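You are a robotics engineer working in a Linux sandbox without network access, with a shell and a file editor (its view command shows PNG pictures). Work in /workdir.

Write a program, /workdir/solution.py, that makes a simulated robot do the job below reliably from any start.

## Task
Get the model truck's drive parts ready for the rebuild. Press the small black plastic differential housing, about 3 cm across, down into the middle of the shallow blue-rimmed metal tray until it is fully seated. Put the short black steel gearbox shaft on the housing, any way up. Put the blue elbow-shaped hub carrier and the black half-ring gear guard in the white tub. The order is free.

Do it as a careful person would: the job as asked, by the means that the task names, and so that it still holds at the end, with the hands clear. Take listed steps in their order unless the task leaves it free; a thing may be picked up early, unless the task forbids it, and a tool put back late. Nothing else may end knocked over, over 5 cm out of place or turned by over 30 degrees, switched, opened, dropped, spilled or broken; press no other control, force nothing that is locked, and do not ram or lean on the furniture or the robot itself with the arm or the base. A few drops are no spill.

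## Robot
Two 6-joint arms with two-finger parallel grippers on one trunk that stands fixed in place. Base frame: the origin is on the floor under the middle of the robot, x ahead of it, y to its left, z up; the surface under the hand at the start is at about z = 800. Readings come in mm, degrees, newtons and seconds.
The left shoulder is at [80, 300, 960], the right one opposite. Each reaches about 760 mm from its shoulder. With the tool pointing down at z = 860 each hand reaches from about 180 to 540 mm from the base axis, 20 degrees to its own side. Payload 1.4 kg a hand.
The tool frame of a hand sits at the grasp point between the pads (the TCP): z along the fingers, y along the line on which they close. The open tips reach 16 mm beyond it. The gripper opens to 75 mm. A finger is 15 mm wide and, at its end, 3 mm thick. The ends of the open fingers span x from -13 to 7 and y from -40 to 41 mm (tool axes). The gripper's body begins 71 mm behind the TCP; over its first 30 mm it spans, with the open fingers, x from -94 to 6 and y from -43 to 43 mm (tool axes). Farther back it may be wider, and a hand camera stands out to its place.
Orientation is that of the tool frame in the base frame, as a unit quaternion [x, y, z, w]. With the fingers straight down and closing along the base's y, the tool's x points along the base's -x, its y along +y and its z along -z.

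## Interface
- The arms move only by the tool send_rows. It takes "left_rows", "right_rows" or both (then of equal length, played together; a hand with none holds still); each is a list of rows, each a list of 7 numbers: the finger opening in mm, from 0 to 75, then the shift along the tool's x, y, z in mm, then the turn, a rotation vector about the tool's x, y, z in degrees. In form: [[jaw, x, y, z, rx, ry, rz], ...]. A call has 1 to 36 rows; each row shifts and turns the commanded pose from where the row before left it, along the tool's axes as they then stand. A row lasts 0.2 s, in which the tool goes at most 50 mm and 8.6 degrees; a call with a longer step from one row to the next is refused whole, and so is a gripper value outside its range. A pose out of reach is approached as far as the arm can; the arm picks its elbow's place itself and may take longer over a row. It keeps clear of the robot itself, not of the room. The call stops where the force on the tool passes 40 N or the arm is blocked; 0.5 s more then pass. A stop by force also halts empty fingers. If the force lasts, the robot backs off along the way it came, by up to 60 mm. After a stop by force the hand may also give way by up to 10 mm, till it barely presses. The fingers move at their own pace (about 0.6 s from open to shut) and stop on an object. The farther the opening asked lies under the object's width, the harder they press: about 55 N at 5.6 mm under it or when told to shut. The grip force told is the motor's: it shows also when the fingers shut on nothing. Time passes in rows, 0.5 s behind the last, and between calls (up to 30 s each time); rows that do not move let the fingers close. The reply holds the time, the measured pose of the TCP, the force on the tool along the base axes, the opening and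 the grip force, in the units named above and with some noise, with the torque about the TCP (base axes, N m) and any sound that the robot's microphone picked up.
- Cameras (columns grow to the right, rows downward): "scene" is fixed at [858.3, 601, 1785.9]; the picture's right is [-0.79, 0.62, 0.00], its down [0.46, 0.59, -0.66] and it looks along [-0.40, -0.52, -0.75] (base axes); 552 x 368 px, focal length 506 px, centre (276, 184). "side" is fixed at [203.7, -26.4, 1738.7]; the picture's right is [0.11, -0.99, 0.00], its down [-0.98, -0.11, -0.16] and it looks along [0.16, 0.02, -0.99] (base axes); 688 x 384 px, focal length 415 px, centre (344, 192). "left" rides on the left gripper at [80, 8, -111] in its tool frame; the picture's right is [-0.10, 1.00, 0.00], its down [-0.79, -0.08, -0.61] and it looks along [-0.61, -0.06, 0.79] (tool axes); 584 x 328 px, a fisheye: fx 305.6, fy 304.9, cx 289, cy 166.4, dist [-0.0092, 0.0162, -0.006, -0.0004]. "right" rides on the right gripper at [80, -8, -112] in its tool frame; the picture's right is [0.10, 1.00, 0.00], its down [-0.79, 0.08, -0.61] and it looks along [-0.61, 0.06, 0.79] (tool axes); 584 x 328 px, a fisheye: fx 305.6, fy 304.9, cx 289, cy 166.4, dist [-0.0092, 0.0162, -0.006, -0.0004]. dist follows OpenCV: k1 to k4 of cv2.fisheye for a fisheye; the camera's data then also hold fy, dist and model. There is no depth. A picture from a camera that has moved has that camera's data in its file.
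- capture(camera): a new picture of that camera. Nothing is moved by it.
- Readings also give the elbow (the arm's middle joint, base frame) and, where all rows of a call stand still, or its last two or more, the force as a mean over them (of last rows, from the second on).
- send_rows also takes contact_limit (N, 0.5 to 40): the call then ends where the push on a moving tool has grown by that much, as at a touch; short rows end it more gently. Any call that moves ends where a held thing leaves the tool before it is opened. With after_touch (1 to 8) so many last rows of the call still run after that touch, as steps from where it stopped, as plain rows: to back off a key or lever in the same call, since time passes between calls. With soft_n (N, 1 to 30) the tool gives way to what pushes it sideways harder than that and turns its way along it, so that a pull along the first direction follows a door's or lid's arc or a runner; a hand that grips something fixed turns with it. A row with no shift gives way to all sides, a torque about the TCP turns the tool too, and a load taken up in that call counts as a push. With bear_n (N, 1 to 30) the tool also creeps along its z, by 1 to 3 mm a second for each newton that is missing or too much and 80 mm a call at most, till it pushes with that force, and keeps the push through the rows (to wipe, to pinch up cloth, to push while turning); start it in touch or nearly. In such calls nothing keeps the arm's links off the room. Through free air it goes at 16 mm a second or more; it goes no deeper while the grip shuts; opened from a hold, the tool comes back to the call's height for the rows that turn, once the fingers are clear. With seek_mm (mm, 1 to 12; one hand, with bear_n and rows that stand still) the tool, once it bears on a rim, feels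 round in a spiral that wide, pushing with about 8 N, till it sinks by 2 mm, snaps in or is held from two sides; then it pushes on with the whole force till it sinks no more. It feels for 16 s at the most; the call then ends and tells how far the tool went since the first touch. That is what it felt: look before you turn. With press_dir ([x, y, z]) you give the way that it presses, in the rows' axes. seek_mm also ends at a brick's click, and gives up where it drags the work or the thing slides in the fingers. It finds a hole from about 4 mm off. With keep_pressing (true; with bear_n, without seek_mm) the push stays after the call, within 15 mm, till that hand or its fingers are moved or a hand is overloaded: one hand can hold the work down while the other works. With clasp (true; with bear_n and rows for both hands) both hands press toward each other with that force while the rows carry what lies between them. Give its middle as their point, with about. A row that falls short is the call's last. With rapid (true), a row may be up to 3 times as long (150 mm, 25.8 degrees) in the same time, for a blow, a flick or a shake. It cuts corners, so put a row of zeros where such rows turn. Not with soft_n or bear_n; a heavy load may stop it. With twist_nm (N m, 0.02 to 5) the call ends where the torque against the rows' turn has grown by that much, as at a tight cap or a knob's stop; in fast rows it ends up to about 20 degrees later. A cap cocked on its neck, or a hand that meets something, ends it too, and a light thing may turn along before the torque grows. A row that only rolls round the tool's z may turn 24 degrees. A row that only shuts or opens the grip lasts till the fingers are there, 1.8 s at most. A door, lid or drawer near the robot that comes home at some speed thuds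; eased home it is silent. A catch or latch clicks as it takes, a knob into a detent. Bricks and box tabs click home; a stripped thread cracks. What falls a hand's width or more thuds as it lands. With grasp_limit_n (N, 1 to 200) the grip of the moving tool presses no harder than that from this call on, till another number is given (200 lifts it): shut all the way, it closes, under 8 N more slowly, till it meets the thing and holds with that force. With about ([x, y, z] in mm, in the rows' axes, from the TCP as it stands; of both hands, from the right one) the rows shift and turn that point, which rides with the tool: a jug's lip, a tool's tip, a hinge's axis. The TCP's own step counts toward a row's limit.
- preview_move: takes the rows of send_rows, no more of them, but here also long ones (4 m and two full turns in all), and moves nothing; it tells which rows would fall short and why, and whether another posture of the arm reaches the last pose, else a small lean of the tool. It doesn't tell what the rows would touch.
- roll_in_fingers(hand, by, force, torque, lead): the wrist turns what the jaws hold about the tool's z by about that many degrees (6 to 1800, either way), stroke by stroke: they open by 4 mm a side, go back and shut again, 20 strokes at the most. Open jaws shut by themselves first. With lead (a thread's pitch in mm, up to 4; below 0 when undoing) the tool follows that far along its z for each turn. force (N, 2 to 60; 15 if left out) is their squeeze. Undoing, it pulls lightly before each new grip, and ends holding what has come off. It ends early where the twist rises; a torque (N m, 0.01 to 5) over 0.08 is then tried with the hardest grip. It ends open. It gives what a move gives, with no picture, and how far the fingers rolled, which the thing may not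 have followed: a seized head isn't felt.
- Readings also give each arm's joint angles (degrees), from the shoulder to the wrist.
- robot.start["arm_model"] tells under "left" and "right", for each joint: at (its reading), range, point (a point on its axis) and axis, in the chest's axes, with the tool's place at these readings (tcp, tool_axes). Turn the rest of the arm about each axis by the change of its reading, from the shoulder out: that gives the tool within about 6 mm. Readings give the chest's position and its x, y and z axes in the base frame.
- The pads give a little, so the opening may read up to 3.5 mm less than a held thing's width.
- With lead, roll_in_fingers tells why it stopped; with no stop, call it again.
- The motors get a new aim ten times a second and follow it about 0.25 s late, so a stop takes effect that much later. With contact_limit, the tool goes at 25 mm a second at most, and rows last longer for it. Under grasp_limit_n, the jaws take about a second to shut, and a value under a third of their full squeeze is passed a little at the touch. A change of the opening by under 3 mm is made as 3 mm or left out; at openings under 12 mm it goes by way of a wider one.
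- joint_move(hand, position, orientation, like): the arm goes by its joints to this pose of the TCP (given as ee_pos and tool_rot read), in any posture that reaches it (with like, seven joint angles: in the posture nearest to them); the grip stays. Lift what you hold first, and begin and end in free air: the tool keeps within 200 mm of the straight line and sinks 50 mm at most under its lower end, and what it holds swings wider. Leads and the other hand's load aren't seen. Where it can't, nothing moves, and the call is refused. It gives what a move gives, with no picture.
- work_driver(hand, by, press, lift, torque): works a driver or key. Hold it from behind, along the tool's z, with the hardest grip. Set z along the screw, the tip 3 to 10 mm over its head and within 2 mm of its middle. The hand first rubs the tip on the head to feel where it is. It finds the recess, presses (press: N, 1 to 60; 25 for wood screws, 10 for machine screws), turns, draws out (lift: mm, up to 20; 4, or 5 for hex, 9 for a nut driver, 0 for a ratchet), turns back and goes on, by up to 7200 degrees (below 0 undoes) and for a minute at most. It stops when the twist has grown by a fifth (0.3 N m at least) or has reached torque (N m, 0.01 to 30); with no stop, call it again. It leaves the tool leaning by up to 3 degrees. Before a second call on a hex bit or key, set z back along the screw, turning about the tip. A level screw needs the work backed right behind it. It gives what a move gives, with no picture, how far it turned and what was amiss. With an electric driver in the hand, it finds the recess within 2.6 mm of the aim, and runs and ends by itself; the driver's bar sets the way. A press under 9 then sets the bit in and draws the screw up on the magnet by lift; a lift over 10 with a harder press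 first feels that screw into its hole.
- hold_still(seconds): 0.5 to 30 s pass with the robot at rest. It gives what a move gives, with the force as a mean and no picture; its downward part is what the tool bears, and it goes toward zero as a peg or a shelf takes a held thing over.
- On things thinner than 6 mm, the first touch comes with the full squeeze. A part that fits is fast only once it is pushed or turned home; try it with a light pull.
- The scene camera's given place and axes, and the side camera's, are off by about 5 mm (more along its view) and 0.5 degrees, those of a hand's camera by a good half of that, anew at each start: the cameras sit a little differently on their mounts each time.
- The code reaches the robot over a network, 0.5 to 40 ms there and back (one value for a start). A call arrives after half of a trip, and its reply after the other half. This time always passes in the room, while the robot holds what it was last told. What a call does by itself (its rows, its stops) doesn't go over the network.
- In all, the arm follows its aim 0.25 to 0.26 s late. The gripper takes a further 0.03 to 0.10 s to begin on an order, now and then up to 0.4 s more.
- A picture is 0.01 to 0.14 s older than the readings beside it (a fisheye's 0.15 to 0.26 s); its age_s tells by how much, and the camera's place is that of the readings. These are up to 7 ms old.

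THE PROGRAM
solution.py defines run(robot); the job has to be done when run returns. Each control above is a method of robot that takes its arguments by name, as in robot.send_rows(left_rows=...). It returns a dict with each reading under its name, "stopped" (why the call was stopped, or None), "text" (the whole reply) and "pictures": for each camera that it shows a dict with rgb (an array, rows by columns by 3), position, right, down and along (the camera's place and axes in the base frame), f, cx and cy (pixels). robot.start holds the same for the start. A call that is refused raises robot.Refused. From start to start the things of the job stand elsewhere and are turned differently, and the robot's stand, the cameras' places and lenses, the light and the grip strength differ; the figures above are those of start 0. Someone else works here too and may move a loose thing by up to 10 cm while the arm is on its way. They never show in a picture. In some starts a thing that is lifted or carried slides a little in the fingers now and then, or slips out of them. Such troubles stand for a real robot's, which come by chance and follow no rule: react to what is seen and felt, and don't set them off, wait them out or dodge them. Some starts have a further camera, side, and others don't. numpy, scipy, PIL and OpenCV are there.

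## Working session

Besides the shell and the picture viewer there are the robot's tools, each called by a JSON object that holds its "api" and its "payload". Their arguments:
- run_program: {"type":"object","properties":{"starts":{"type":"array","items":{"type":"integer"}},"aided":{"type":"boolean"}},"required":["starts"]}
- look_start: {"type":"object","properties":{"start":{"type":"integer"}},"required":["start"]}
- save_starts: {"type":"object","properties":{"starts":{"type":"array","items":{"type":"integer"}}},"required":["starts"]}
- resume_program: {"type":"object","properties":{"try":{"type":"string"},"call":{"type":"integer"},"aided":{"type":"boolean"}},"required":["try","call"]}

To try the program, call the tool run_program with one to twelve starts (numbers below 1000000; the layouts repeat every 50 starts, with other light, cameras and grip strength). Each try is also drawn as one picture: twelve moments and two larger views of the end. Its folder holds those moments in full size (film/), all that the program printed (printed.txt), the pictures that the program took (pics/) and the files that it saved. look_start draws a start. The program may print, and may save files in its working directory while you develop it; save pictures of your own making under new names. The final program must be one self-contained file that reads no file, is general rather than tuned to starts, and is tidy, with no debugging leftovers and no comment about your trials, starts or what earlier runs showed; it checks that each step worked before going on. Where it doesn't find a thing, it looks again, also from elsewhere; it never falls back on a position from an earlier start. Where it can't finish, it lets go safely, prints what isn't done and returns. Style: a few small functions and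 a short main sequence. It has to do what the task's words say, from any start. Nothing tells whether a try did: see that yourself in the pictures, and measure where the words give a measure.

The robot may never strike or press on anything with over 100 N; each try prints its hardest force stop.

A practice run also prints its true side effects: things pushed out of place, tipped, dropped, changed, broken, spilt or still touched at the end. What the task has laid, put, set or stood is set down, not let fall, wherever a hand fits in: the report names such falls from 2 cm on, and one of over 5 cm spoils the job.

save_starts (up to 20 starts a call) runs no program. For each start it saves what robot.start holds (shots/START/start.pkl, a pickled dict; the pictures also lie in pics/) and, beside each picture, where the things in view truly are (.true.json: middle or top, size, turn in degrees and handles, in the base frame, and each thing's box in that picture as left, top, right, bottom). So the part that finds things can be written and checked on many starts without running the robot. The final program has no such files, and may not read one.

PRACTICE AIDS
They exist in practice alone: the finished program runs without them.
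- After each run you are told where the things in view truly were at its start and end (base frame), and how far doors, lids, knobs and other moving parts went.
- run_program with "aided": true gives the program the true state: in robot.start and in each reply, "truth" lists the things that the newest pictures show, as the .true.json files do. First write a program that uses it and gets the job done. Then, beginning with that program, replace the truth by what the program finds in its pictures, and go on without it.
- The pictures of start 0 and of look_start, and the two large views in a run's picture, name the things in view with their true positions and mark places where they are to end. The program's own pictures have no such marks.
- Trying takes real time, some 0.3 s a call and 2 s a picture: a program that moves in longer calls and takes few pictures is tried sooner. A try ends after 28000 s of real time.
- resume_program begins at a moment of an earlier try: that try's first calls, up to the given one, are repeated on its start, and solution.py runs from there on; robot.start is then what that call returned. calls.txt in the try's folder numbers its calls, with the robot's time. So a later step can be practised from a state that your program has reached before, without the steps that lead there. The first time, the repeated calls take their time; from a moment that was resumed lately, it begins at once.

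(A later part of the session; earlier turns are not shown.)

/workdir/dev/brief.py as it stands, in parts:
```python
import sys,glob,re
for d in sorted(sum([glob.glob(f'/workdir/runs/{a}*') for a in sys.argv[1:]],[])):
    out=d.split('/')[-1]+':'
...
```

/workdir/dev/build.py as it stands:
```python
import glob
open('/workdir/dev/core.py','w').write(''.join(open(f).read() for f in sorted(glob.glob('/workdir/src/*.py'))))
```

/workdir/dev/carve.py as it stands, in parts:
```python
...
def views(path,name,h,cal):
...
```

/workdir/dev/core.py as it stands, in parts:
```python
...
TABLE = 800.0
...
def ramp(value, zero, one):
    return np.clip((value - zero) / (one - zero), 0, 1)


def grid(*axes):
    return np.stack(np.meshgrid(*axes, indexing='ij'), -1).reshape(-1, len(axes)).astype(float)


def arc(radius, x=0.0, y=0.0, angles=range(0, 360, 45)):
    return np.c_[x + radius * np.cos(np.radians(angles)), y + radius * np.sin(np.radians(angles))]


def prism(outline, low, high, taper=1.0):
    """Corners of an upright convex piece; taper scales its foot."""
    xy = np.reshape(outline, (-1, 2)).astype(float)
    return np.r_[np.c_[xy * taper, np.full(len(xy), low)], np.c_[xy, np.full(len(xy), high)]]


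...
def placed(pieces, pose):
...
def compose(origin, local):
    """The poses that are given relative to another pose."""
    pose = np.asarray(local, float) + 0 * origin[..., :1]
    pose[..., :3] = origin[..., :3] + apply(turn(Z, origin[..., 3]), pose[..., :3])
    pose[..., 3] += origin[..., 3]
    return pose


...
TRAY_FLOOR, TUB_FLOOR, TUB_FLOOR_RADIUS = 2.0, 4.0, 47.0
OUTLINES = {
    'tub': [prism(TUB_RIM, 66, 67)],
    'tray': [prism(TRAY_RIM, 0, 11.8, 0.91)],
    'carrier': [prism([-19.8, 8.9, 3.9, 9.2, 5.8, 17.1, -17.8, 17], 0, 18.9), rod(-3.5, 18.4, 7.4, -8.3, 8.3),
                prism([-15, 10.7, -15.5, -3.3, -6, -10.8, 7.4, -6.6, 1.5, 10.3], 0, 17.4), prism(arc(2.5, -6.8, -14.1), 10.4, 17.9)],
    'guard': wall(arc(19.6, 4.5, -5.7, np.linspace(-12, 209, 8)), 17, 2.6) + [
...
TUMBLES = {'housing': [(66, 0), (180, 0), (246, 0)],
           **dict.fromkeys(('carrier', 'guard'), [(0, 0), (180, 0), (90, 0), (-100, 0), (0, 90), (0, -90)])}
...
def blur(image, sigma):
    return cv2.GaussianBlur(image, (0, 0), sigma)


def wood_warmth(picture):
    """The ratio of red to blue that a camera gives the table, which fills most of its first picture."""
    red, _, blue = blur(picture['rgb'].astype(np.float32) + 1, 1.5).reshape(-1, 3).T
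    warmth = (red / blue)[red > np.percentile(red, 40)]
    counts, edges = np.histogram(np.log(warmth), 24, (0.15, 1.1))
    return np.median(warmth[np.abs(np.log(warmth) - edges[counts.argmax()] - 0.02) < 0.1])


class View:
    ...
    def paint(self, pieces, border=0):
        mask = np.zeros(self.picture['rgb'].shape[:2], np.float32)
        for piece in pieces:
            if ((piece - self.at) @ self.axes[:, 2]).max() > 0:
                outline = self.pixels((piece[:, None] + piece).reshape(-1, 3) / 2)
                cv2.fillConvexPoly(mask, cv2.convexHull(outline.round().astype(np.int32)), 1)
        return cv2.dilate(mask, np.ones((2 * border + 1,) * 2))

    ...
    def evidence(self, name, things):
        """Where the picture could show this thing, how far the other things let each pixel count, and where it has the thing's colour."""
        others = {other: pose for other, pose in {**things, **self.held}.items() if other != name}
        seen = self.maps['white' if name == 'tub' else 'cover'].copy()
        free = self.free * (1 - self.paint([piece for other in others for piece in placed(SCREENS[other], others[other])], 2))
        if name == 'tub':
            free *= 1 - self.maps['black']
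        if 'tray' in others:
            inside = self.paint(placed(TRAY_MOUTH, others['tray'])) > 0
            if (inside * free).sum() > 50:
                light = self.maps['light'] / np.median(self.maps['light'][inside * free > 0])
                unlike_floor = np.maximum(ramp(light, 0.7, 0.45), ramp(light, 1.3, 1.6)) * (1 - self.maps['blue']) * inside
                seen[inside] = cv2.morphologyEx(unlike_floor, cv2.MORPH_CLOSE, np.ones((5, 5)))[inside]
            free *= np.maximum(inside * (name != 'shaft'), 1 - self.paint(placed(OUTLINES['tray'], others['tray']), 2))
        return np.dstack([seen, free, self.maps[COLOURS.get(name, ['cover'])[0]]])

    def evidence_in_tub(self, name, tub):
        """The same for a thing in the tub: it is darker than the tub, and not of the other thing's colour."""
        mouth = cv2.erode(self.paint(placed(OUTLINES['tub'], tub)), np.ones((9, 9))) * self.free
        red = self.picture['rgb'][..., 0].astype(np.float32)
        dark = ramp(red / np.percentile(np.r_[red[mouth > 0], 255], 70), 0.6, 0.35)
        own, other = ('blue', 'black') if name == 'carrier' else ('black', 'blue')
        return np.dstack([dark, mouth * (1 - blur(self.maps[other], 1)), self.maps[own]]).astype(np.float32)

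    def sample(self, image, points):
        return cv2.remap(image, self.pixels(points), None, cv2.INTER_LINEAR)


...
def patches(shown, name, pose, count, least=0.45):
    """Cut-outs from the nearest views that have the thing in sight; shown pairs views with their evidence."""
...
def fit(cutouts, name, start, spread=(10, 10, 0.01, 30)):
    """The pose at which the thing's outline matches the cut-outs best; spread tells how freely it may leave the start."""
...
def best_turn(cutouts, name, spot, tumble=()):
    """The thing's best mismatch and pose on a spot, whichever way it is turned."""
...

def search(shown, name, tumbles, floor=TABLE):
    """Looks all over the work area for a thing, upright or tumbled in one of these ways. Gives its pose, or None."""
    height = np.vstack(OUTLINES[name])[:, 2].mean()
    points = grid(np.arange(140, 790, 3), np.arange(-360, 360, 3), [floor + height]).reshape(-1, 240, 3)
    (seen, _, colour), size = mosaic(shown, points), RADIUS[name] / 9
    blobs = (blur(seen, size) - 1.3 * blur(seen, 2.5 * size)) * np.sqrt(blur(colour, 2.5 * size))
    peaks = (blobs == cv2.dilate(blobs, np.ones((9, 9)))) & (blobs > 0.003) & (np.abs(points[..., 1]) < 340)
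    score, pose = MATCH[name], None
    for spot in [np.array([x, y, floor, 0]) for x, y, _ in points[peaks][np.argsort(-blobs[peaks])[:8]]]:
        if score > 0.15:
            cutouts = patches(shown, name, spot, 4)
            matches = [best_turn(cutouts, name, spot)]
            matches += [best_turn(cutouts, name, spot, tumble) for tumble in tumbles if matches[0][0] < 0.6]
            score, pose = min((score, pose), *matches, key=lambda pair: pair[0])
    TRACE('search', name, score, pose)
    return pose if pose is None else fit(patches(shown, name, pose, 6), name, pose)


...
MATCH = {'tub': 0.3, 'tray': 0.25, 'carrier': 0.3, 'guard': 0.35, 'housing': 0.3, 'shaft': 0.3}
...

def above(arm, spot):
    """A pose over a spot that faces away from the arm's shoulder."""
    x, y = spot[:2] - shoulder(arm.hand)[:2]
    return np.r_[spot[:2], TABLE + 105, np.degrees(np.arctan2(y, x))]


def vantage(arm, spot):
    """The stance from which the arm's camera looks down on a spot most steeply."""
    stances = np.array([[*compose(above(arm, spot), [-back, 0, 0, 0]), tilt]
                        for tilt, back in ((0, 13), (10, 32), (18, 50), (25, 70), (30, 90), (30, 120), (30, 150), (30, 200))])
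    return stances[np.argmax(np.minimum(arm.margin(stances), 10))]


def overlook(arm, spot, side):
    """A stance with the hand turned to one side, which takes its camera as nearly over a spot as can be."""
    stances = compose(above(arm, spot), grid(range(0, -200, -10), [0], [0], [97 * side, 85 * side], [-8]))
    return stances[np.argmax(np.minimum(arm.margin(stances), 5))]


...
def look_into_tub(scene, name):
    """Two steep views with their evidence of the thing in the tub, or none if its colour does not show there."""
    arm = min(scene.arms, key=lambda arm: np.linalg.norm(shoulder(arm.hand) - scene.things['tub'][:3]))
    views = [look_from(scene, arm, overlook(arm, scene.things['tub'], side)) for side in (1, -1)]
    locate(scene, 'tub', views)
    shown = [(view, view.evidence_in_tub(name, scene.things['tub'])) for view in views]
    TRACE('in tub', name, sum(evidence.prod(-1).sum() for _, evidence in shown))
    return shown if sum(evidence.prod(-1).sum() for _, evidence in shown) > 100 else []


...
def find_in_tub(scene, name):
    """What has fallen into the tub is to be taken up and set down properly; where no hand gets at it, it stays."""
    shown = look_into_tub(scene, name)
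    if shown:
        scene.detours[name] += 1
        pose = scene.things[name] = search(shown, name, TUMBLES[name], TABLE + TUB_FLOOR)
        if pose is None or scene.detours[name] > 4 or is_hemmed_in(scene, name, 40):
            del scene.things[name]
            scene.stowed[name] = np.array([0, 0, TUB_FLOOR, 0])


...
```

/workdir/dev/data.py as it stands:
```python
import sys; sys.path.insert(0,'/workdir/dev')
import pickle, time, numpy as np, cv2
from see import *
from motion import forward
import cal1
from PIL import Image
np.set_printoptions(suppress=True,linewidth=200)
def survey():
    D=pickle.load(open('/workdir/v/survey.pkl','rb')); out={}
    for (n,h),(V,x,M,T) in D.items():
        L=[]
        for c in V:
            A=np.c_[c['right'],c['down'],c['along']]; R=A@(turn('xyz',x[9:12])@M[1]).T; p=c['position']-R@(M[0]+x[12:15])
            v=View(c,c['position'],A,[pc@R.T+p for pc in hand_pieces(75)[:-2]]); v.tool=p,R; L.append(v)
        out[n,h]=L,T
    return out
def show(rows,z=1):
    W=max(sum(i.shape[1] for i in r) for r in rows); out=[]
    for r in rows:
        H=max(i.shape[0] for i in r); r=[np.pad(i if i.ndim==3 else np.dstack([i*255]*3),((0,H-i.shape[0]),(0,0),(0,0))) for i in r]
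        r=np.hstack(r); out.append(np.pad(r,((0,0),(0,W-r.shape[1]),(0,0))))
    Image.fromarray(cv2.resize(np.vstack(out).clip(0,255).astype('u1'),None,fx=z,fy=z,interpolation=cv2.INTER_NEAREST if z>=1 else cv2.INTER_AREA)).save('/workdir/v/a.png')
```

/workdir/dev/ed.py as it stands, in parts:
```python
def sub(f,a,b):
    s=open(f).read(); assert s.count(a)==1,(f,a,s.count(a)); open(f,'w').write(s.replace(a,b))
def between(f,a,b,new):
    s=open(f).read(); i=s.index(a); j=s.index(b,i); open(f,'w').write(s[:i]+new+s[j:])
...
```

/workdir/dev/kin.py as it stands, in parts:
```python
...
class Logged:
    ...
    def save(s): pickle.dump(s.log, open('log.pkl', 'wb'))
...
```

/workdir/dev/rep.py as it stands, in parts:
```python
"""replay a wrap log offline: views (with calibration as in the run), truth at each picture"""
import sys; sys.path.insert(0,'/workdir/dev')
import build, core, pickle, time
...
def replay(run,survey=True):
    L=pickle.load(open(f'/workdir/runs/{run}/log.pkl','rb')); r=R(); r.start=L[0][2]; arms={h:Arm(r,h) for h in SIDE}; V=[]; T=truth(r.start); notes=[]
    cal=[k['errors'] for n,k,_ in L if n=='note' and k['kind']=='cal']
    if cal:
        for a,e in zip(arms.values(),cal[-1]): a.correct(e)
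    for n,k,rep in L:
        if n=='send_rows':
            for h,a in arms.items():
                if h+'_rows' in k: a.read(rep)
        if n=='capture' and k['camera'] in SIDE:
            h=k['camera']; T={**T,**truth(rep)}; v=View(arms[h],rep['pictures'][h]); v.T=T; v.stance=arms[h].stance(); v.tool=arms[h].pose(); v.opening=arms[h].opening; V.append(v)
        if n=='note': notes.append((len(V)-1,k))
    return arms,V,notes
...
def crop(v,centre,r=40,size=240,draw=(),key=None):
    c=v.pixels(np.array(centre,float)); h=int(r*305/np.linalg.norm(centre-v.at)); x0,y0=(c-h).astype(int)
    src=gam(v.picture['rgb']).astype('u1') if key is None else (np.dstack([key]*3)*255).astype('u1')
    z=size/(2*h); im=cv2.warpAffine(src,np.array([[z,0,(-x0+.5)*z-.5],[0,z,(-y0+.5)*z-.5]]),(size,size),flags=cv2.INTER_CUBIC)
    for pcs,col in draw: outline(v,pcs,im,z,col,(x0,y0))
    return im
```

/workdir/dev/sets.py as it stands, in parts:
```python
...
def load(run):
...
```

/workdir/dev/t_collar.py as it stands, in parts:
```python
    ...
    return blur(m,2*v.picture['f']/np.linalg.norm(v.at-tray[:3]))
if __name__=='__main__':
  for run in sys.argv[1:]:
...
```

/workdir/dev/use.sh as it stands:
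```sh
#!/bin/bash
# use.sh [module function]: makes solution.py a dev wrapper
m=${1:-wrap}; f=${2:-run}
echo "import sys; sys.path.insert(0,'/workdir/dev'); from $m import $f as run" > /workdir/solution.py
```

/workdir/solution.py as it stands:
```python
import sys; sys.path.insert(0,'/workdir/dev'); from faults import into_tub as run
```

View /workdir/v/tub054.png

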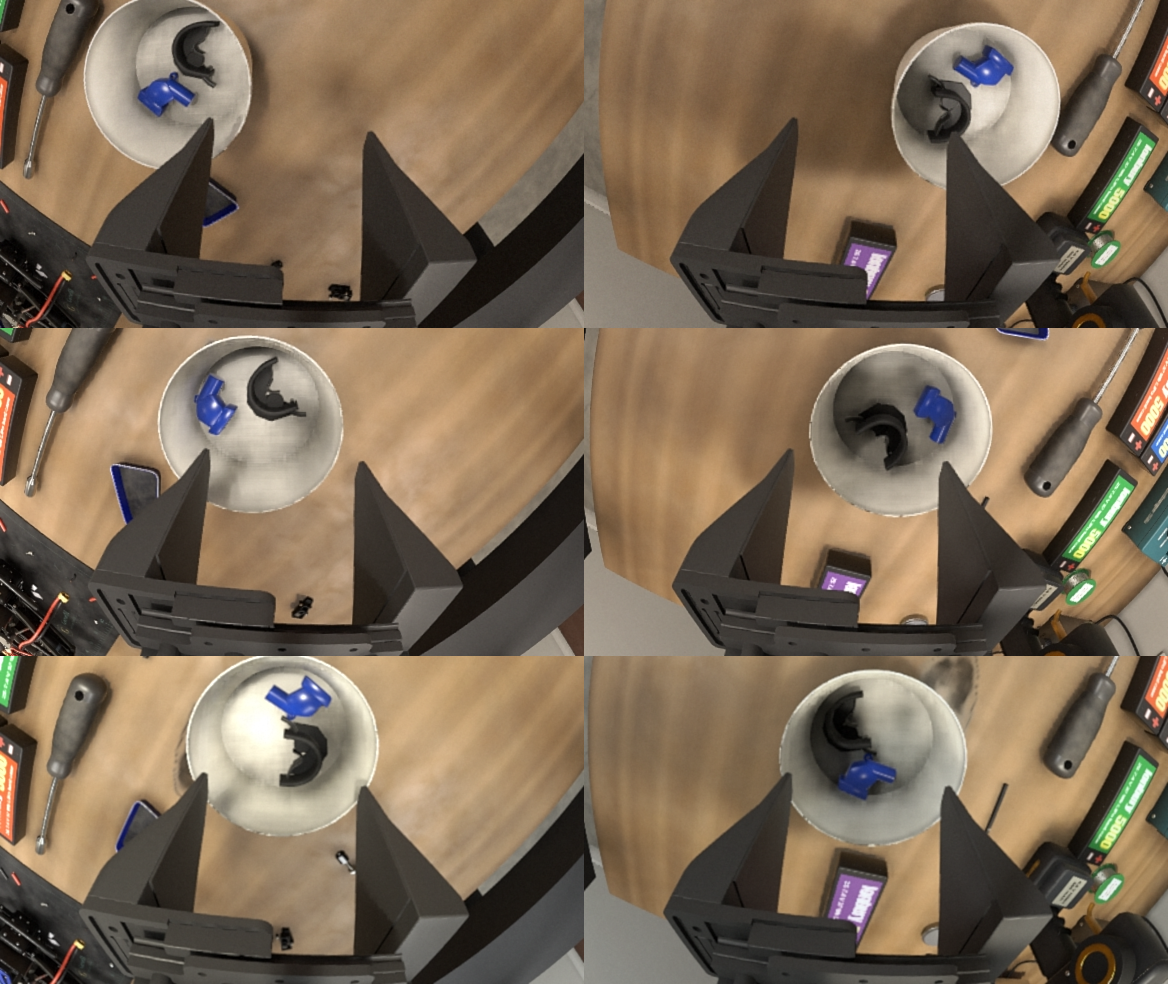

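```bash
cd /workdir && cat > dev/t_intub.py <<'E'
import sys; sys.path.insert(0,'/workdir/dev')
from rep import *
rows=[]
for run,name,i in (('054_start50','carrier',44),('054_start36','carrier',44),('054_start29','carrier',47),('054_start56','carrier',43),('054_start36','guard',32),('054_start29','guard',28),('054_start50','guard',31),('054_start56','guard',31)):
    arms,V,notes=replay(run); views=V[i:i+2]
    tub=[k['pose'] for j,k in notes if k['kind']=='refit' and k['name']=='tub' and j==i+1][-1]
    shown=[(v,v.evidence_in_tub(name,tub)) for v in views]
    old=dict(core.MATCH); core.MATCH[name]=1; got=[]
    core.TRACE=lambda k,*a: got.append(a[1])
    pose=search(shown,name,TUMBLES[name],TABLE+TUB_FLOOR); core.MATCH.update(old); core.TRACE=lambda *a:None
    T=views[-1].T[name]; print(run,name,'%.2f'%got[-1],pose,T)
    rows.append(np.hstack([crop(v,T[:3]+[0,0,8],45,150,[(placed(OUTLINES[name],pose),(255,0,0))] if k is None else (),key=None if k is None else ev[...,k]) for v,ev in shown for k in (None,0,1)]))
from PIL import Image; Image.fromarray(np.vstack(rows)).save('/workdir/v/intub.png')
E
python dev/t_intub.py
```

```text
054_start50 carrier 0.40 [585.  -57.2 804.  327.6   1.1  89.3] [585. -53. 803. 168. 178.]
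054_start36 carrier 0.37 [519.5 -65.8 804.  537.1] [521. -68. 803. -89. 178.]
054_start29 carrier 0.24 [ 492.6 -142.1  804.   356.2  176.1    0.8] [ 492. -153.  803.   -5.  178.]
054_start56 carrier 0.29 [ 596.1 -102.6  804.   572.9  -92.8   48.9] [ 599.  -94.  793. -139.   90.]
054_start36 guard 0.35 [480.3 -94.1 804.  284.6] [481. -94. 804. -77.   0.]
054_start29 guard 0.26 [ 473.2 -108.9  804.   405.1] [ 475. -108.  804.   41.    0.]
054_start50 guard 0.18 [598.3 -78.8 804.  650.1   3.2 -14.9] [602. -79. 804. -65.   0.]
054_start56 guard 0.14 [573.3 -82.7 804.  105.3] [574. -83. 804. 108.   0.]
```

View /workdir/v/intub.png

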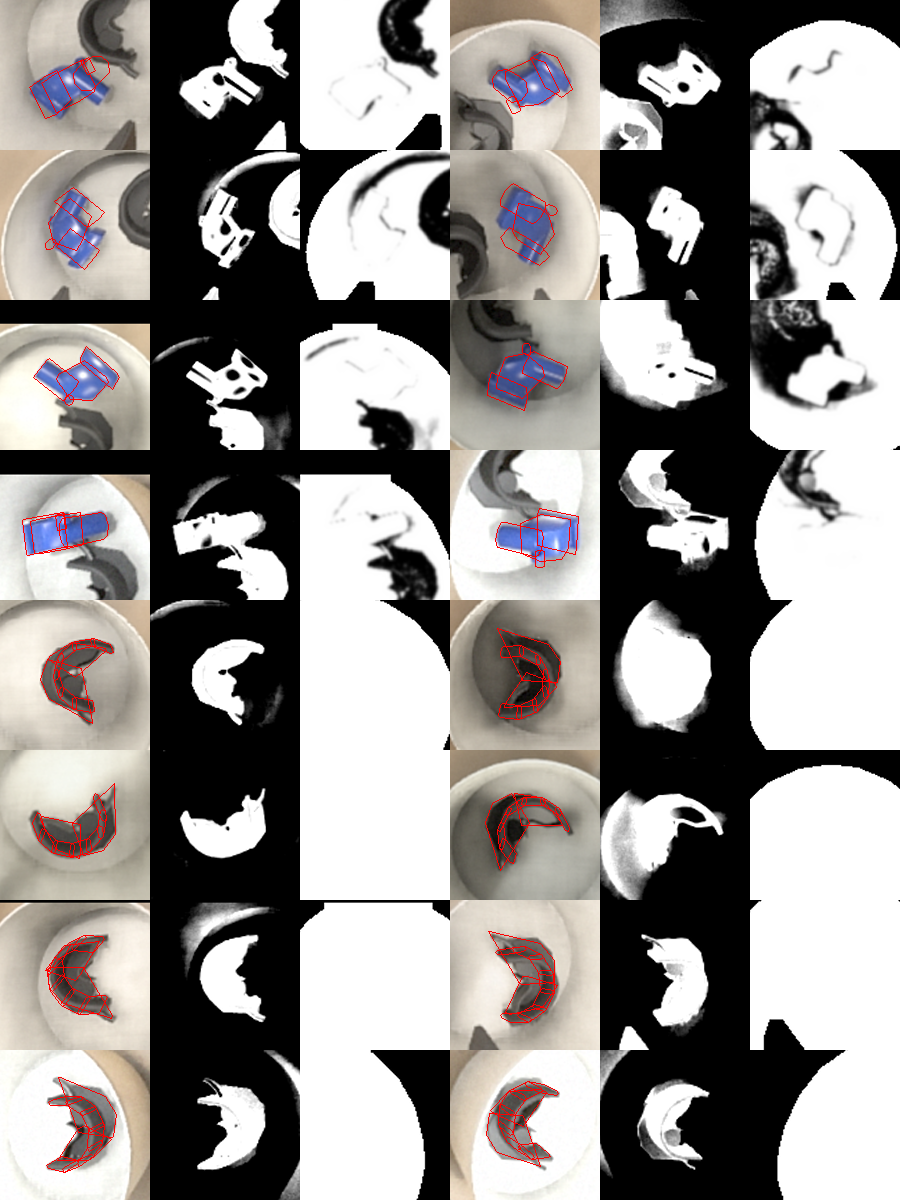

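```bash
cd /workdir && cat > dev/mk_tubset.py <<'E'
import sys,glob,os; sys.path.insert(0,'/workdir/dev')
from rep import *
from multiprocessing import Pool
def one(d):
    run=os.path.basename(d); out=[]
    if not os.path.exists(d+'/log.pkl'): return out
    try: arms,V,notes=replay(run)
    except Exception as e: print(run,e); return out
    for j,k in notes:
        if k['kind']=='refit' and k['name']=='tub' and j>23:
            for v in (V[j],V[j-1]) if run>='054' else (V[j],):
                if v.opening>70 and np.linalg.norm(v.at-k['pose'][:3])<300 and not any(o[1] is v for o in out):
                    v.maps={m:x.astype('f2') for m,x in v.maps.items()}; out.append((run,v,k['pose'],j))
    return out
if __name__=='__main__':
    ds=sorted(sum([glob.glob(f'/workdir/runs/{a}*') for a in ('046','053','054','036','037')],[]))
    with Pool(4) as p: S=sum(p.map(one,ds),[])
    print(len(S)); pickle.dump(S,open('/workdir/v/tubset.pkl','wb'))
E
nproc; time python dev/mk_tubset.py; cat > dev/t_tub2.py <<'E'
import sys; sys.path.insert(0,'/workdir/dev')
from rep import *
S=pickle.load(open('/workdir/v/tubset.pkl','rb')); rows=[]
for run,v,tub,j in S:
    mouth=cv2.erode(v.paint(placed(OUTLINES['tub'],tub)),np.ones((9,9)))*v.free>0
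    red=blur(v.picture['rgb'].astype('f4'),1).max(2); ref=np.percentile(red[mouth],70); ratio=red/ref
    ball=lambda n:v.paint([prism(arc(34,*v.T[n][:2]),800,835)],3)>0
    bare=mouth&~ball('guard')&~ball('carrier')
    g=(cv2.erode(v.paint(placed(OUTLINES['guard'],v.T['guard'][:4])),np.ones((3,3)))>0)&mouth
    if np.linalg.norm((v.T['guard']-v.T['tub'])[:2])>45 or v.T['guard'][4]>15: g[:]=0
    rows.append((np.percentile(ratio[bare],1),ratio[bare].min(),*(np.percentile(ratio[g],[25,50,75]) if g.sum()>150 else [np.nan]*3),ref,g.sum()))
rows=np.array(rows); np.set_printoptions(precision=2)
for n,c in zip('shadow1% shadowmin g25 g50 g75 ref'.split(),rows.T): print(n,np.nanpercentile(c,[0,2,10,50,90,98,100]))
for i in np.argsort(rows[:,0])[:8]: print(S[i][0],S[i][3],rows[i])
for i in np.argsort(-np.nan_to_num(rows[:,2]))[:6]: print(S[i][0],S[i][3],rows[i])
E
python dev/t_tub2.py
```

```text
2
83
shadow1% [0.32 0.33 0.37 0.65 0.78 0.87 0.96]
shadowmin [0.24 0.25 0.3  0.63 0.75 0.8  0.91]
g25 [0.04 0.06 0.09 0.13 0.21 0.25 0.26]
g50 [0.09 0.11 0.13 0.19 0.29 0.3  0.36]
g75 [0.16 0.19 0.2  0.28 0.38 0.42 0.58]
ref [104.84 121.36 133.32 173.46 236.04 254.24 254.5 ]
054_start36 39 [   0.32    0.24    0.08    0.13    0.21  167.9  1701.  ]
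054_start29 29 [   0.32    0.28    0.09    0.21    0.34  150.25 1758.  ]
036_start21 30 [   0.33    0.29    0.13    0.17    0.23  135.34 1644.  ]
054_start50 45 [   0.34    0.27    0.16    0.27    0.4   205.07 1603.  ]
054_start36 45 [   0.35    0.27    0.08    0.14    0.23  154.51 1711.  ]
054_start36 33 [   0.36    0.26    0.08    0.13    0.19  175.4  1820.  ]
046_start52 30 [   0.36    0.32    0.13    0.18    0.24  171.46 1686.  ]
054_start36 45 [   0.36    0.25    0.25    0.3     0.34  190.19 1662.  ]
054_start56 53 [  0.85   0.79   0.26   0.36   0.58 254.04 773.  ]
054_start36 45 [   0.36    0.25    0.25    0.3     0.34  190.19 1662.  ]
046_start52 37 [  0.65   0.6    0.25   0.3    0.38 137.29 396.  ]
054_start36 39 [   0.41    0.25    0.24    0.28    0.33  197.76 1632.  ]
054_start36 33 [   0.47    0.4     0.22    0.25    0.3   204.96 1622.  ]
036_start21 37 [  0.66   0.64   0.21   0.29   0.38 167.45 588.  ]
real	0m39.317s
user	1m11.056s
sys	0m5.767s
```

```bash
cd /workdir && cat > dev/t_tub3.py <<'E'
import sys; sys.path.insert(0,'/workdir/dev')
from rep import *
S=pickle.load(open('/workdir/v/tubset.pkl','rb')); np.set_printoptions(precision=2)
for k,lo,hi in ((0,.33,.2),(15,.55,.4),(21,.55,.4),(31,.5,.35),(41,.5,.35),(51,.5,.35),(41,.55,.4)):
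  rows=[]
  for run,v,tub,j in S:
    mouth=cv2.erode(v.paint(placed(OUTLINES['tub'],tub)),np.ones((9,9)))*v.free>0
    light=blur(v.picture['rgb'].astype('f4'),.8).max(2)
    ref=cv2.morphologyEx(light,cv2.MORPH_CLOSE,np.ones((k,k))) if k else np.percentile(light[mouth],70)
    dark=ramp(light/ref,lo,hi)*(1-cv2.dilate(v.maps['blue'].astype('f4'),np.ones((5,5))))
    ball=lambda n:v.paint([prism(arc(30,*v.T[n][:2]),803,828)],1)>0
    bare=mouth&~ball('guard')
    g=(cv2.erode(v.paint(placed(OUTLINES['guard'],v.T['guard'][:4])),np.ones((3,3)))>0)&mouth
    if np.linalg.norm((v.T['guard']-v.T['tub'])[:2])>45 or v.T['guard'][4]>15: g[:]=0
    rows.append((dark[bare].sum(),dark[g].mean() if g.sum()>1000 else np.nan,dark[g].sum() if g.sum()>1000 else np.nan))
  rows=np.array(rows); print(k,lo,hi,'false',np.percentile(rows[:,0],[50,90,98,100]),'share',np.nanpercentile(rows[:,1],[0,10,50]),'count',np.nanpercentile(rows[:,2],[0,10,50]),[S[i][0][4:]+'/%d'%S[i][3] for i in np.argsort(-rows[:,0])[:3]])
E
python dev/t_tub3.py
```

```text
0 0.33 0.2 false [  0.    22.75 136.28 242.58] share [0.34 0.44 0.69] count [ 572.47  618.21 1060.87] ['start29/48', 'start36/39', 'start15/30']
15 0.55 0.4 false [  0.    11.7   82.25 130.79] share [0.11 0.17 0.28] count [192.95 287.88 434.05] ['start36/45', 'start36/39', 'start29/48']
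21 0.55 0.4 false [  0.    72.28 236.85 316.42] share [0.33 0.39 0.52] count [531.78 649.63 804.31] ['start36/45', 'start36/39', 'start36/33']
31 0.5 0.35 false [  0.    96.58 217.53 342.66] share [0.45 0.49 0.87] count [ 716.2   899.97 1408.21] ['start36/45', 'start36/39', 'start36/33']
41 0.5 0.35 false [  0.   162.65 366.48 501.37] share [0.49 0.63 0.89] count [ 786.16 1051.75 1452.58] ['start21/30', 'start36/45', 'start36/39']
51 0.5 0.35 false [  0.   249.59 446.8  744.64] share [0.51 0.79 0.93] count [ 815.19 1057.86 1509.7 ] ['start21/30', 'start36/45', 'start29/48']
41 0.55 0.4 false [  0.   236.82 494.67 791.24] share [0.56 0.72 0.93] count [ 890.15 1157.42 1516.  ] ['start21/30', 'start36/45', 'start50/32']
```

```bash
cd /workdir && cat > dev/t_tub4.py <<'E'
import sys; sys.path.insert(0,'/workdir/dev')
from rep import *
S=pickle.load(open('/workdir/v/tubset.pkl','rb')); np.set_printoptions(precision=2); rows=[]; ims=[]
for run,v,tub,j in S:
    mouth=cv2.erode(v.paint(placed(OUTLINES['tub'],tub)),np.ones((9,9)))*v.free>0
    light=blur(v.picture['rgb'].astype('f4'),.8).max(2)
    dark=ramp(light/cv2.morphologyEx(light,cv2.MORPH_CLOSE,np.ones((31,31))),.5,.35)*(1-cv2.dilate(v.maps['blue'].astype('f4'),np.ones((5,5))))*mouth
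    ball=lambda n:v.paint([prism(arc(30,*v.T[n][:2]),803,828)],1)>0
    rows.append(dark[~ball('guard')].sum()); c=np.r_[tub[:2],850]
    ims.append(np.vstack([crop(v,c,65,190),crop(v,c,65,190,key=dark*(1-.6*ball('guard')))]))
from PIL import Image; Image.fromarray(np.hstack([ims[i] for i in np.argsort(rows)[::-1][:6]])).save('/workdir/v/intub.png')
E
python dev/t_tub4.py
```

```text
(no output)
```

View /workdir/v/intub.png

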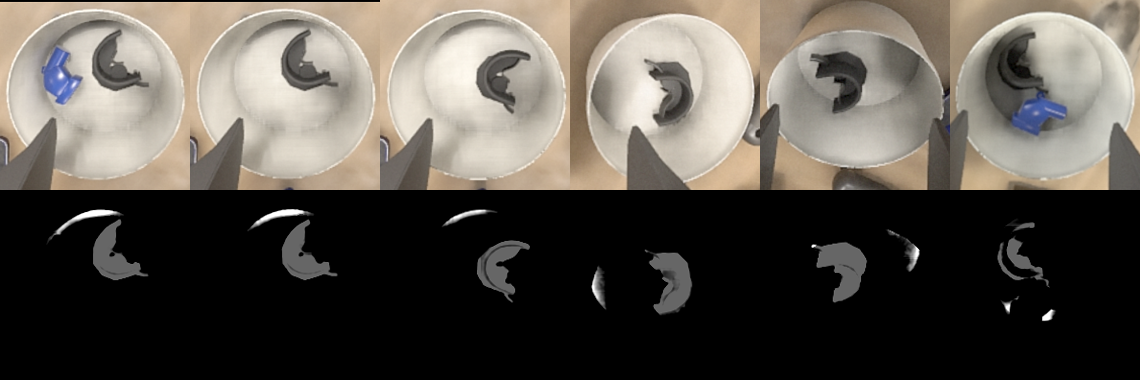

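```bash
cd /workdir && sed -i 's/for k,lo,hi in .*/for k,lo,hi,e in ((31,.5,.35,21),(31,.5,.35,31),(41,.5,.35,25),(41,.5,.35,31),(41,.45,.3,25),(41,.45,.3,31),(31,.45,.3,25)):/; s/np.ones((9,9)))\*v.free/np.ones((e,e)))*v.free/; s/print(k,lo,hi/print(k,lo,hi,e/; s/np.ones((5,5))/np.ones((9,9))/' dev/t_tub3.py && python dev/t_tub3.py
```

```text
31 0.5 0.35 21 false [  0.    43.63 173.59 276.56] share [0.45 0.49 0.87] count [ 716.2   868.71 1413.92] ['start36/45', 'start36/39', 'start36/33']
31 0.5 0.35 31 false [ 0.   11.53 40.73 68.09] share [0.45 0.49 0.87] count [ 716.2   847.86 1394.23] ['start29/48', 'start36/45', 'start50/32']
41 0.5 0.35 25 false [  0.    76.13 186.07 249.27] share [0.49 0.63 0.9 ] count [ 786.16 1089.22 1465.25] ['start36/45', 'start21/30', 'start36/39']
41 0.5 0.35 31 false [  0.    31.09 108.05 141.32] share [0.49 0.63 0.89] count [ 786.16 1078.51 1455.91] ['start29/48', 'start21/30', 'start50/32']
41 0.45 0.3 25 false [  0.    26.11  94.14 155.51] share [0.42 0.54 0.82] count [ 670.5   938.09 1364.27] ['start36/45', 'start36/39', 'start21/30']
41 0.45 0.3 31 false [ 0.   11.68 40.36 79.4 ] share [0.42 0.54 0.82] count [ 670.5   957.78 1355.53] ['start29/48', 'start21/30', 'start36/45']
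31 0.45 0.3 25 false [  0.     9.51  56.88 129.46] share [0.38 0.41 0.77] count [ 603.98  701.34 1234.99] ['start36/45', 'start36/39', 'start29/48']
```

```bash
cd /workdir && cat dev/ed.py && python - <<'E'
import sys; sys.path.insert(0,'dev')
from ed import *
between(C,"    def evidence_in_tub(","    def sample(",'''    def evidence_in_tub(self, name, tub):
        """The same for a thing in the tub, where shadows are dark too: it is blue, or far darker than what is around it."""
        mouth = cv2.erode(self.paint(placed(OUTLINES['tub'], tub)), np.ones((31, 31))) * self.free
        light, blue = blur(self.maps['light'], 0.8), close_gaps(self.maps['blue'], 7)
        near_blue = cv2.dilate(blue, np.ones((9, 9)))
        black = ramp(light / close_gaps(light, 41), 0.45, 0.3) * (1 - near_blue)
        seen, hidden = (blue, black) if name == 'carrier' else (black, near_blue)
        return np.dstack([seen, mouth * (1 - hidden), seen]).astype(np.float32)

''')
sub(C,'''def wood_warmth(''','''def close_gaps(image, size):
    return cv2.morphologyEx(image, cv2.MORPH_CLOSE, np.ones((size, size)))


def wood_warmth(''')
sub(C,"cv2.morphologyEx(unlike_floor, cv2.MORPH_CLOSE, np.ones((5, 5)))[inside]","close_gaps(unlike_floor, 5)[inside]")
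sub(J,"for _, evidence in shown) > 100 else []","for _, evidence in shown) > 250 else []")
E
python dev/build.py; sed -i 's/print(run,name,/print(run,name,int(sum(e.prod(-1).sum() for _,e in shown)),/' dev/t_intub.py; python dev/t_intub.py
```

```text
def sub(f,a,b):
    s=open(f).read(); assert s.count(a)==1,(f,a,s.count(a)); open(f,'w').write(s.replace(a,b))
def between(f,a,b,new):
    s=open(f).read(); i=s.index(a); j=s.index(b,i); open(f,'w').write(s[:i]+new+s[j:])
A,B,C,D,J=['/workdir/src/'+n+'.py' for n in('a_base','b_arm','c_see','d_plan','e_job')]
054_start50 carrier 2622 0.33 [580.4 -60.  804.  522.3 111.8  20.8] [585. -53. 803. 168. 178.]
054_start36 carrier 2647 0.34 [ 527.3  -65.1  804.   287.5 -108.5    0.4] [521. -68. 803. -89. 178.]
054_start29 carrier 2863 0.13 [ 492.8 -142.4  804.   355.1  173.8   -0.1] [ 492. -153.  803.   -5.  178.]
054_start56 carrier 2113 0.27 [597.9 -98.1 804.  578.6  89.7   0.3] [ 599.  -94.  793. -139.   90.]
054_start36 guard 2067 0.33 [480.7 -93.5 804.  645.1] [481. -94. 804. -77.   0.]
054_start29 guard 2219 0.33 [ 473.7 -108.2  804.   400.6] [ 475. -108.  804.   41.    0.]
054_start50 guard 2723 0.22 [598.7 -79.1 804.  290.6   3.9 -11.7] [602. -79. 804. -65.   0.]
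054_start56 guard 1429 0.19 [571.6 -83.4 804.  101.1] [574. -83. 804. 108.   0.]
```

View /workdir/v/intub.png

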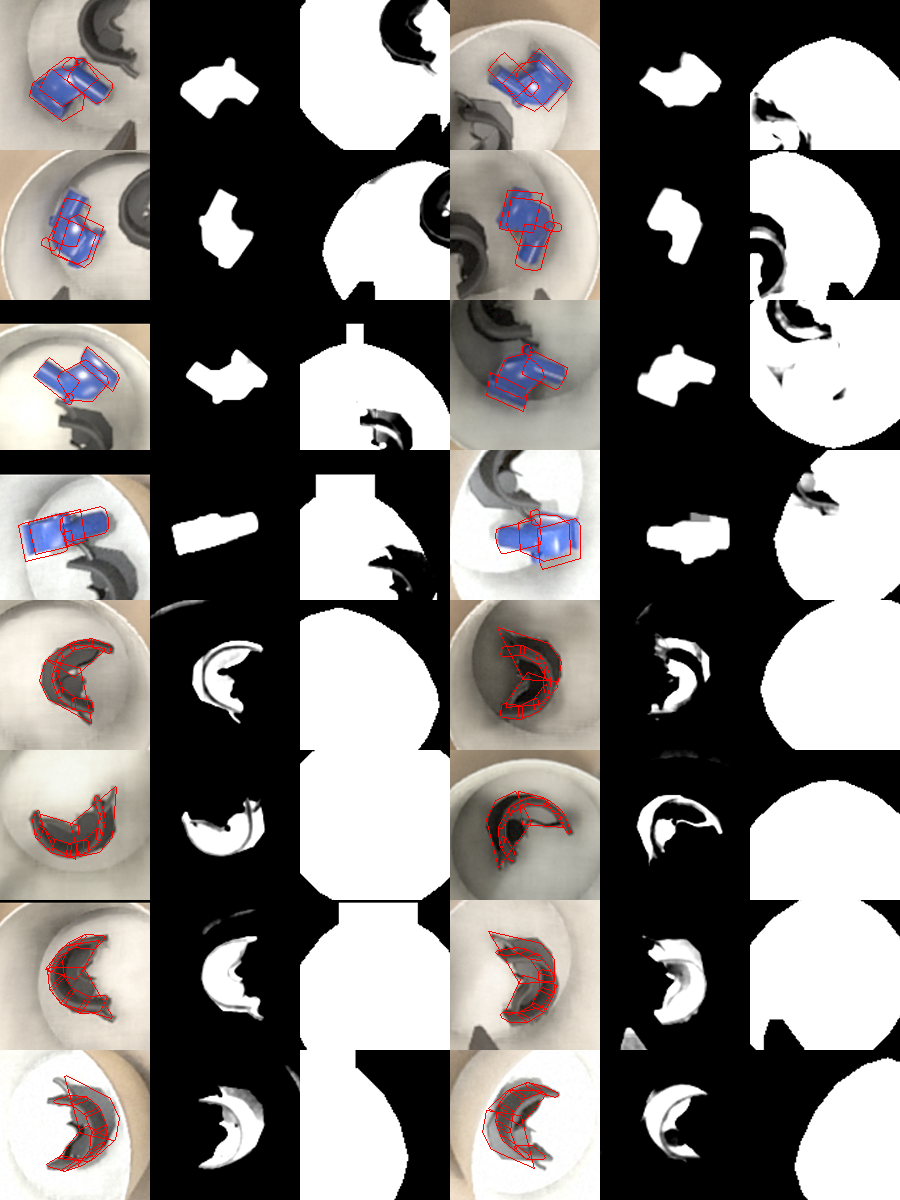

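```bash
cd /workdir && cat > dev/t_intub2.py <<'E'
import sys; sys.path.insert(0,'/workdir/dev')
from rep import *
np.set_printoptions(precision=2)
for run,name,i in (('054_start50','carrier',44),('054_start36','carrier',44),('054_start29','carrier',47)):
    arms,V,notes=replay(run); views=V[i:i+2]
    tub=[k['pose'] for j,k in notes if k['kind']=='refit' and k['name']=='tub' and j==i+1][-1]
    shown=[(v,v.evidence_in_tub(name,tub)) for v in views]; T=views[-1].T[name]; spot=np.r_[T[:2],804,0]
    cut=patches(shown,name,spot,4); print(run,T,len(cut),tub-views[-1].T['tub'][:4])
    for cs in (cut,cut[:1],cut[1:]): print('  ',*best_turn(cs,name,spot,(180,0)))
    old=core.best_turn
    def bt(c,n,s,t=()):
        r=old(c,n,s,t); print('     ',s,t,'%.2f'%r[0],r[1]); return r
    core.best_turn=bt; search(shown,name,[(180,0)],804); core.best_turn=old
E
python dev/t_intub2.py
```

```text
054_start50 [585. -53. 803. 168. 178.] 2 [   2.32    2.41    0.   -145.7 ]
   0.30061752 [581.05 -63.17 804.   169.53 178.56 -27.6 ]
   0.35678536 [593.91 -43.48 804.   705.95 171.79   7.95]
   0.19653097 [581.53 -55.99 804.   170.05 180.12   1.72]
      [590. -48. 804.   0.] () 0.49 [587.2  -46.08 804.   121.87]
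      [590. -48. 804.   0.] (180, 0) 0.47 [589.7  -42.38 804.   342.99 197.2  -14.15]
054_start36 [521. -68. 803. -89. 178.] 2 [  0.42   0.06  -0.   104.76]
   0.39234543 [508.93 -64.74 804.   449.79 173.48   2.11]
   0.40511203 [509.52 -63.46 804.   447.56 170.6    2.76]
   0.20025878 [531.84 -68.21 804.   271.49 179.06  -1.15]
      [518. -63. 804.   0.] () 0.35 [520.85 -68.58 804.   349.97]
      [518. -63. 804.   0.] (180, 0) 0.40 [508.9  -62.75 804.    84.61 171.5    2.45]
054_start29 [ 492. -153.  803.   -5.  178.] 2 [  0.8    0.03  -0.01 129.2 ]
   0.18944626 [ 493.55 -142.94  804.    349.2   178.29    1.08]
   0.19681257 [ 492.58 -142.17  804.    355.52  177.12    3.19]
   0.20155135 [ 493.14 -142.01  804.    351.94  175.38   -1.76]
      [ 488. -153.  804.    0.] () 0.32 [ 490.29 -153.58  804.    618.3 ]
      [ 488. -153.  804.    0.] (180, 0) 0.13 [ 492.55 -142.01  804.    355.63  177.05    1.23]
```

```bash
cd /workdir && cat dev/t_tumble.py && (time python dev/t_tumble.py > v/tumble_before.txt) 2>&1 | grep real; python - <<'E'
import sys; sys.path.insert(0,'dev')
from ed import *
between(C,"    for sectors in (1,) if name == 'tub' else (1, 6):","        pose = min((fit(","""    for sectors in (1,) if name == 'tub' else (1, 6):
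        aside = [-7, 0, 7] if tumble and sectors == 1 else [0]
        turned = compose(spot + grid(aside, aside, [0], range(0, 360, 360 if name == 'tub' else 20)), [*-middle, *tumble])
""")
E
python dev/build.py; python dev/t_intub.py
```

```text
from rep import *
S=pickle.load(open('/workdir/v/dropset.pkl','rb'))
H={'housing':[(66,0),(180,0),(246,0)],'guard':[(0,0),(180,0),(90,0),(-100,0),(0,90),(0,-90)]}
H['carrier']=H['guard']
for run,name,views,things,t in S:
    if name=='shaft': continue
    if name!='housing' and (t[4]>12 or int(t[0])%3): continue
    for vs in ([views] if len(views)==2 else [views[:2],views[2:],views]):
        t0=time.time(); shown=[(v,v.evidence(name,things)) for v in vs]; spot=np.r_[t[:2],800,0]
        cut=patches(shown,name,spot,4); up=best_turn(cut,name,spot)
        res=[best_turn(cut,name,spot,h) for h in H[name]]
        print(run[-2:],name,t[4],'n',len(cut),'up %.2f |'%up[0],' '.join('%.2f'%s for s,p in res),'' if name=='housing' else min(res,key=lambda r:r[0])[1][4:].round())
real	1m3.952s
054_start50 carrier 2622 0.34 [584.9 -57.6 804.  330.7   4.1  87.4] [585. -53. 803. 168. 178.]
054_start36 carrier 2647 0.15 [531.3 -67.3 804.  632.3 179.4   4. ] [521. -68. 803. -89. 178.]
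054_start29 carrier 2863 0.13 [ 492.7 -142.   804.    -5.3  179.4    3.2] [ 492. -153.  803.   -5.  178.]
054_start56 carrier 2113 0.22 [ 597.6 -102.6  804.   215.6  -92.8   51.3] [ 599.  -94.  793. -139.   90.]
054_start36 guard 2067 0.33 [480.7 -93.5 804.  645.1] [481. -94. 804. -77.   0.]
054_start29 guard 2219 0.33 [ 473.7 -108.2  804.   400.6] [ 475. -108.  804.   41.    0.]
054_start50 guard 2723 0.21 [598.5 -79.2 804.  289.8   4.5 -12.8] [602. -79. 804. -65.   0.]
054_start56 guard 1429 0.19 [571.6 -83.4 804.  101.1] [574. -83. 804. 108.   0.]
```

```bash
cd /workdir && python - <<'E'
import sys; sys.path.insert(0,'dev')
from ed import *
sub(C,"def search(shown, name, tumbles, floor=TABLE):","def search(shown, name, tumbles, floor=TABLE, leeway=0):")
sub(C,"score, pose = MATCH[name], None","score, pose = MATCH[name] + leeway, None")
sub(J,"TUMBLES[name], TABLE + TUB_FLOOR)","TUMBLES[name], TABLE + TUB_FLOOR, leeway=0.1)")
sub(D,"def above(arm, spot):","def facing(arm, spot):")
sub(D,"compose(above(arm, spot), [-back","compose(facing(arm, spot), [-back")
sub(D,"compose(above(arm, spot), grid","compose(facing(arm, spot), grid")
E
python dev/build.py; python dev/t_tumble.py > v/tumble_after.txt; paste -d'\n' v/tumble_before.txt v/tumble_after.txt | grep housing | awk 'NR%2{a=$0;next}{if(a!=$0)print a"   ->   "$9,$10,$11}' | head -30
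dev/use.sh faults tumble_tub; cat solution.py
```

```text
import sys; sys.path.insert(0,'/workdir/dev'); from faults import tumble_tub as run
```

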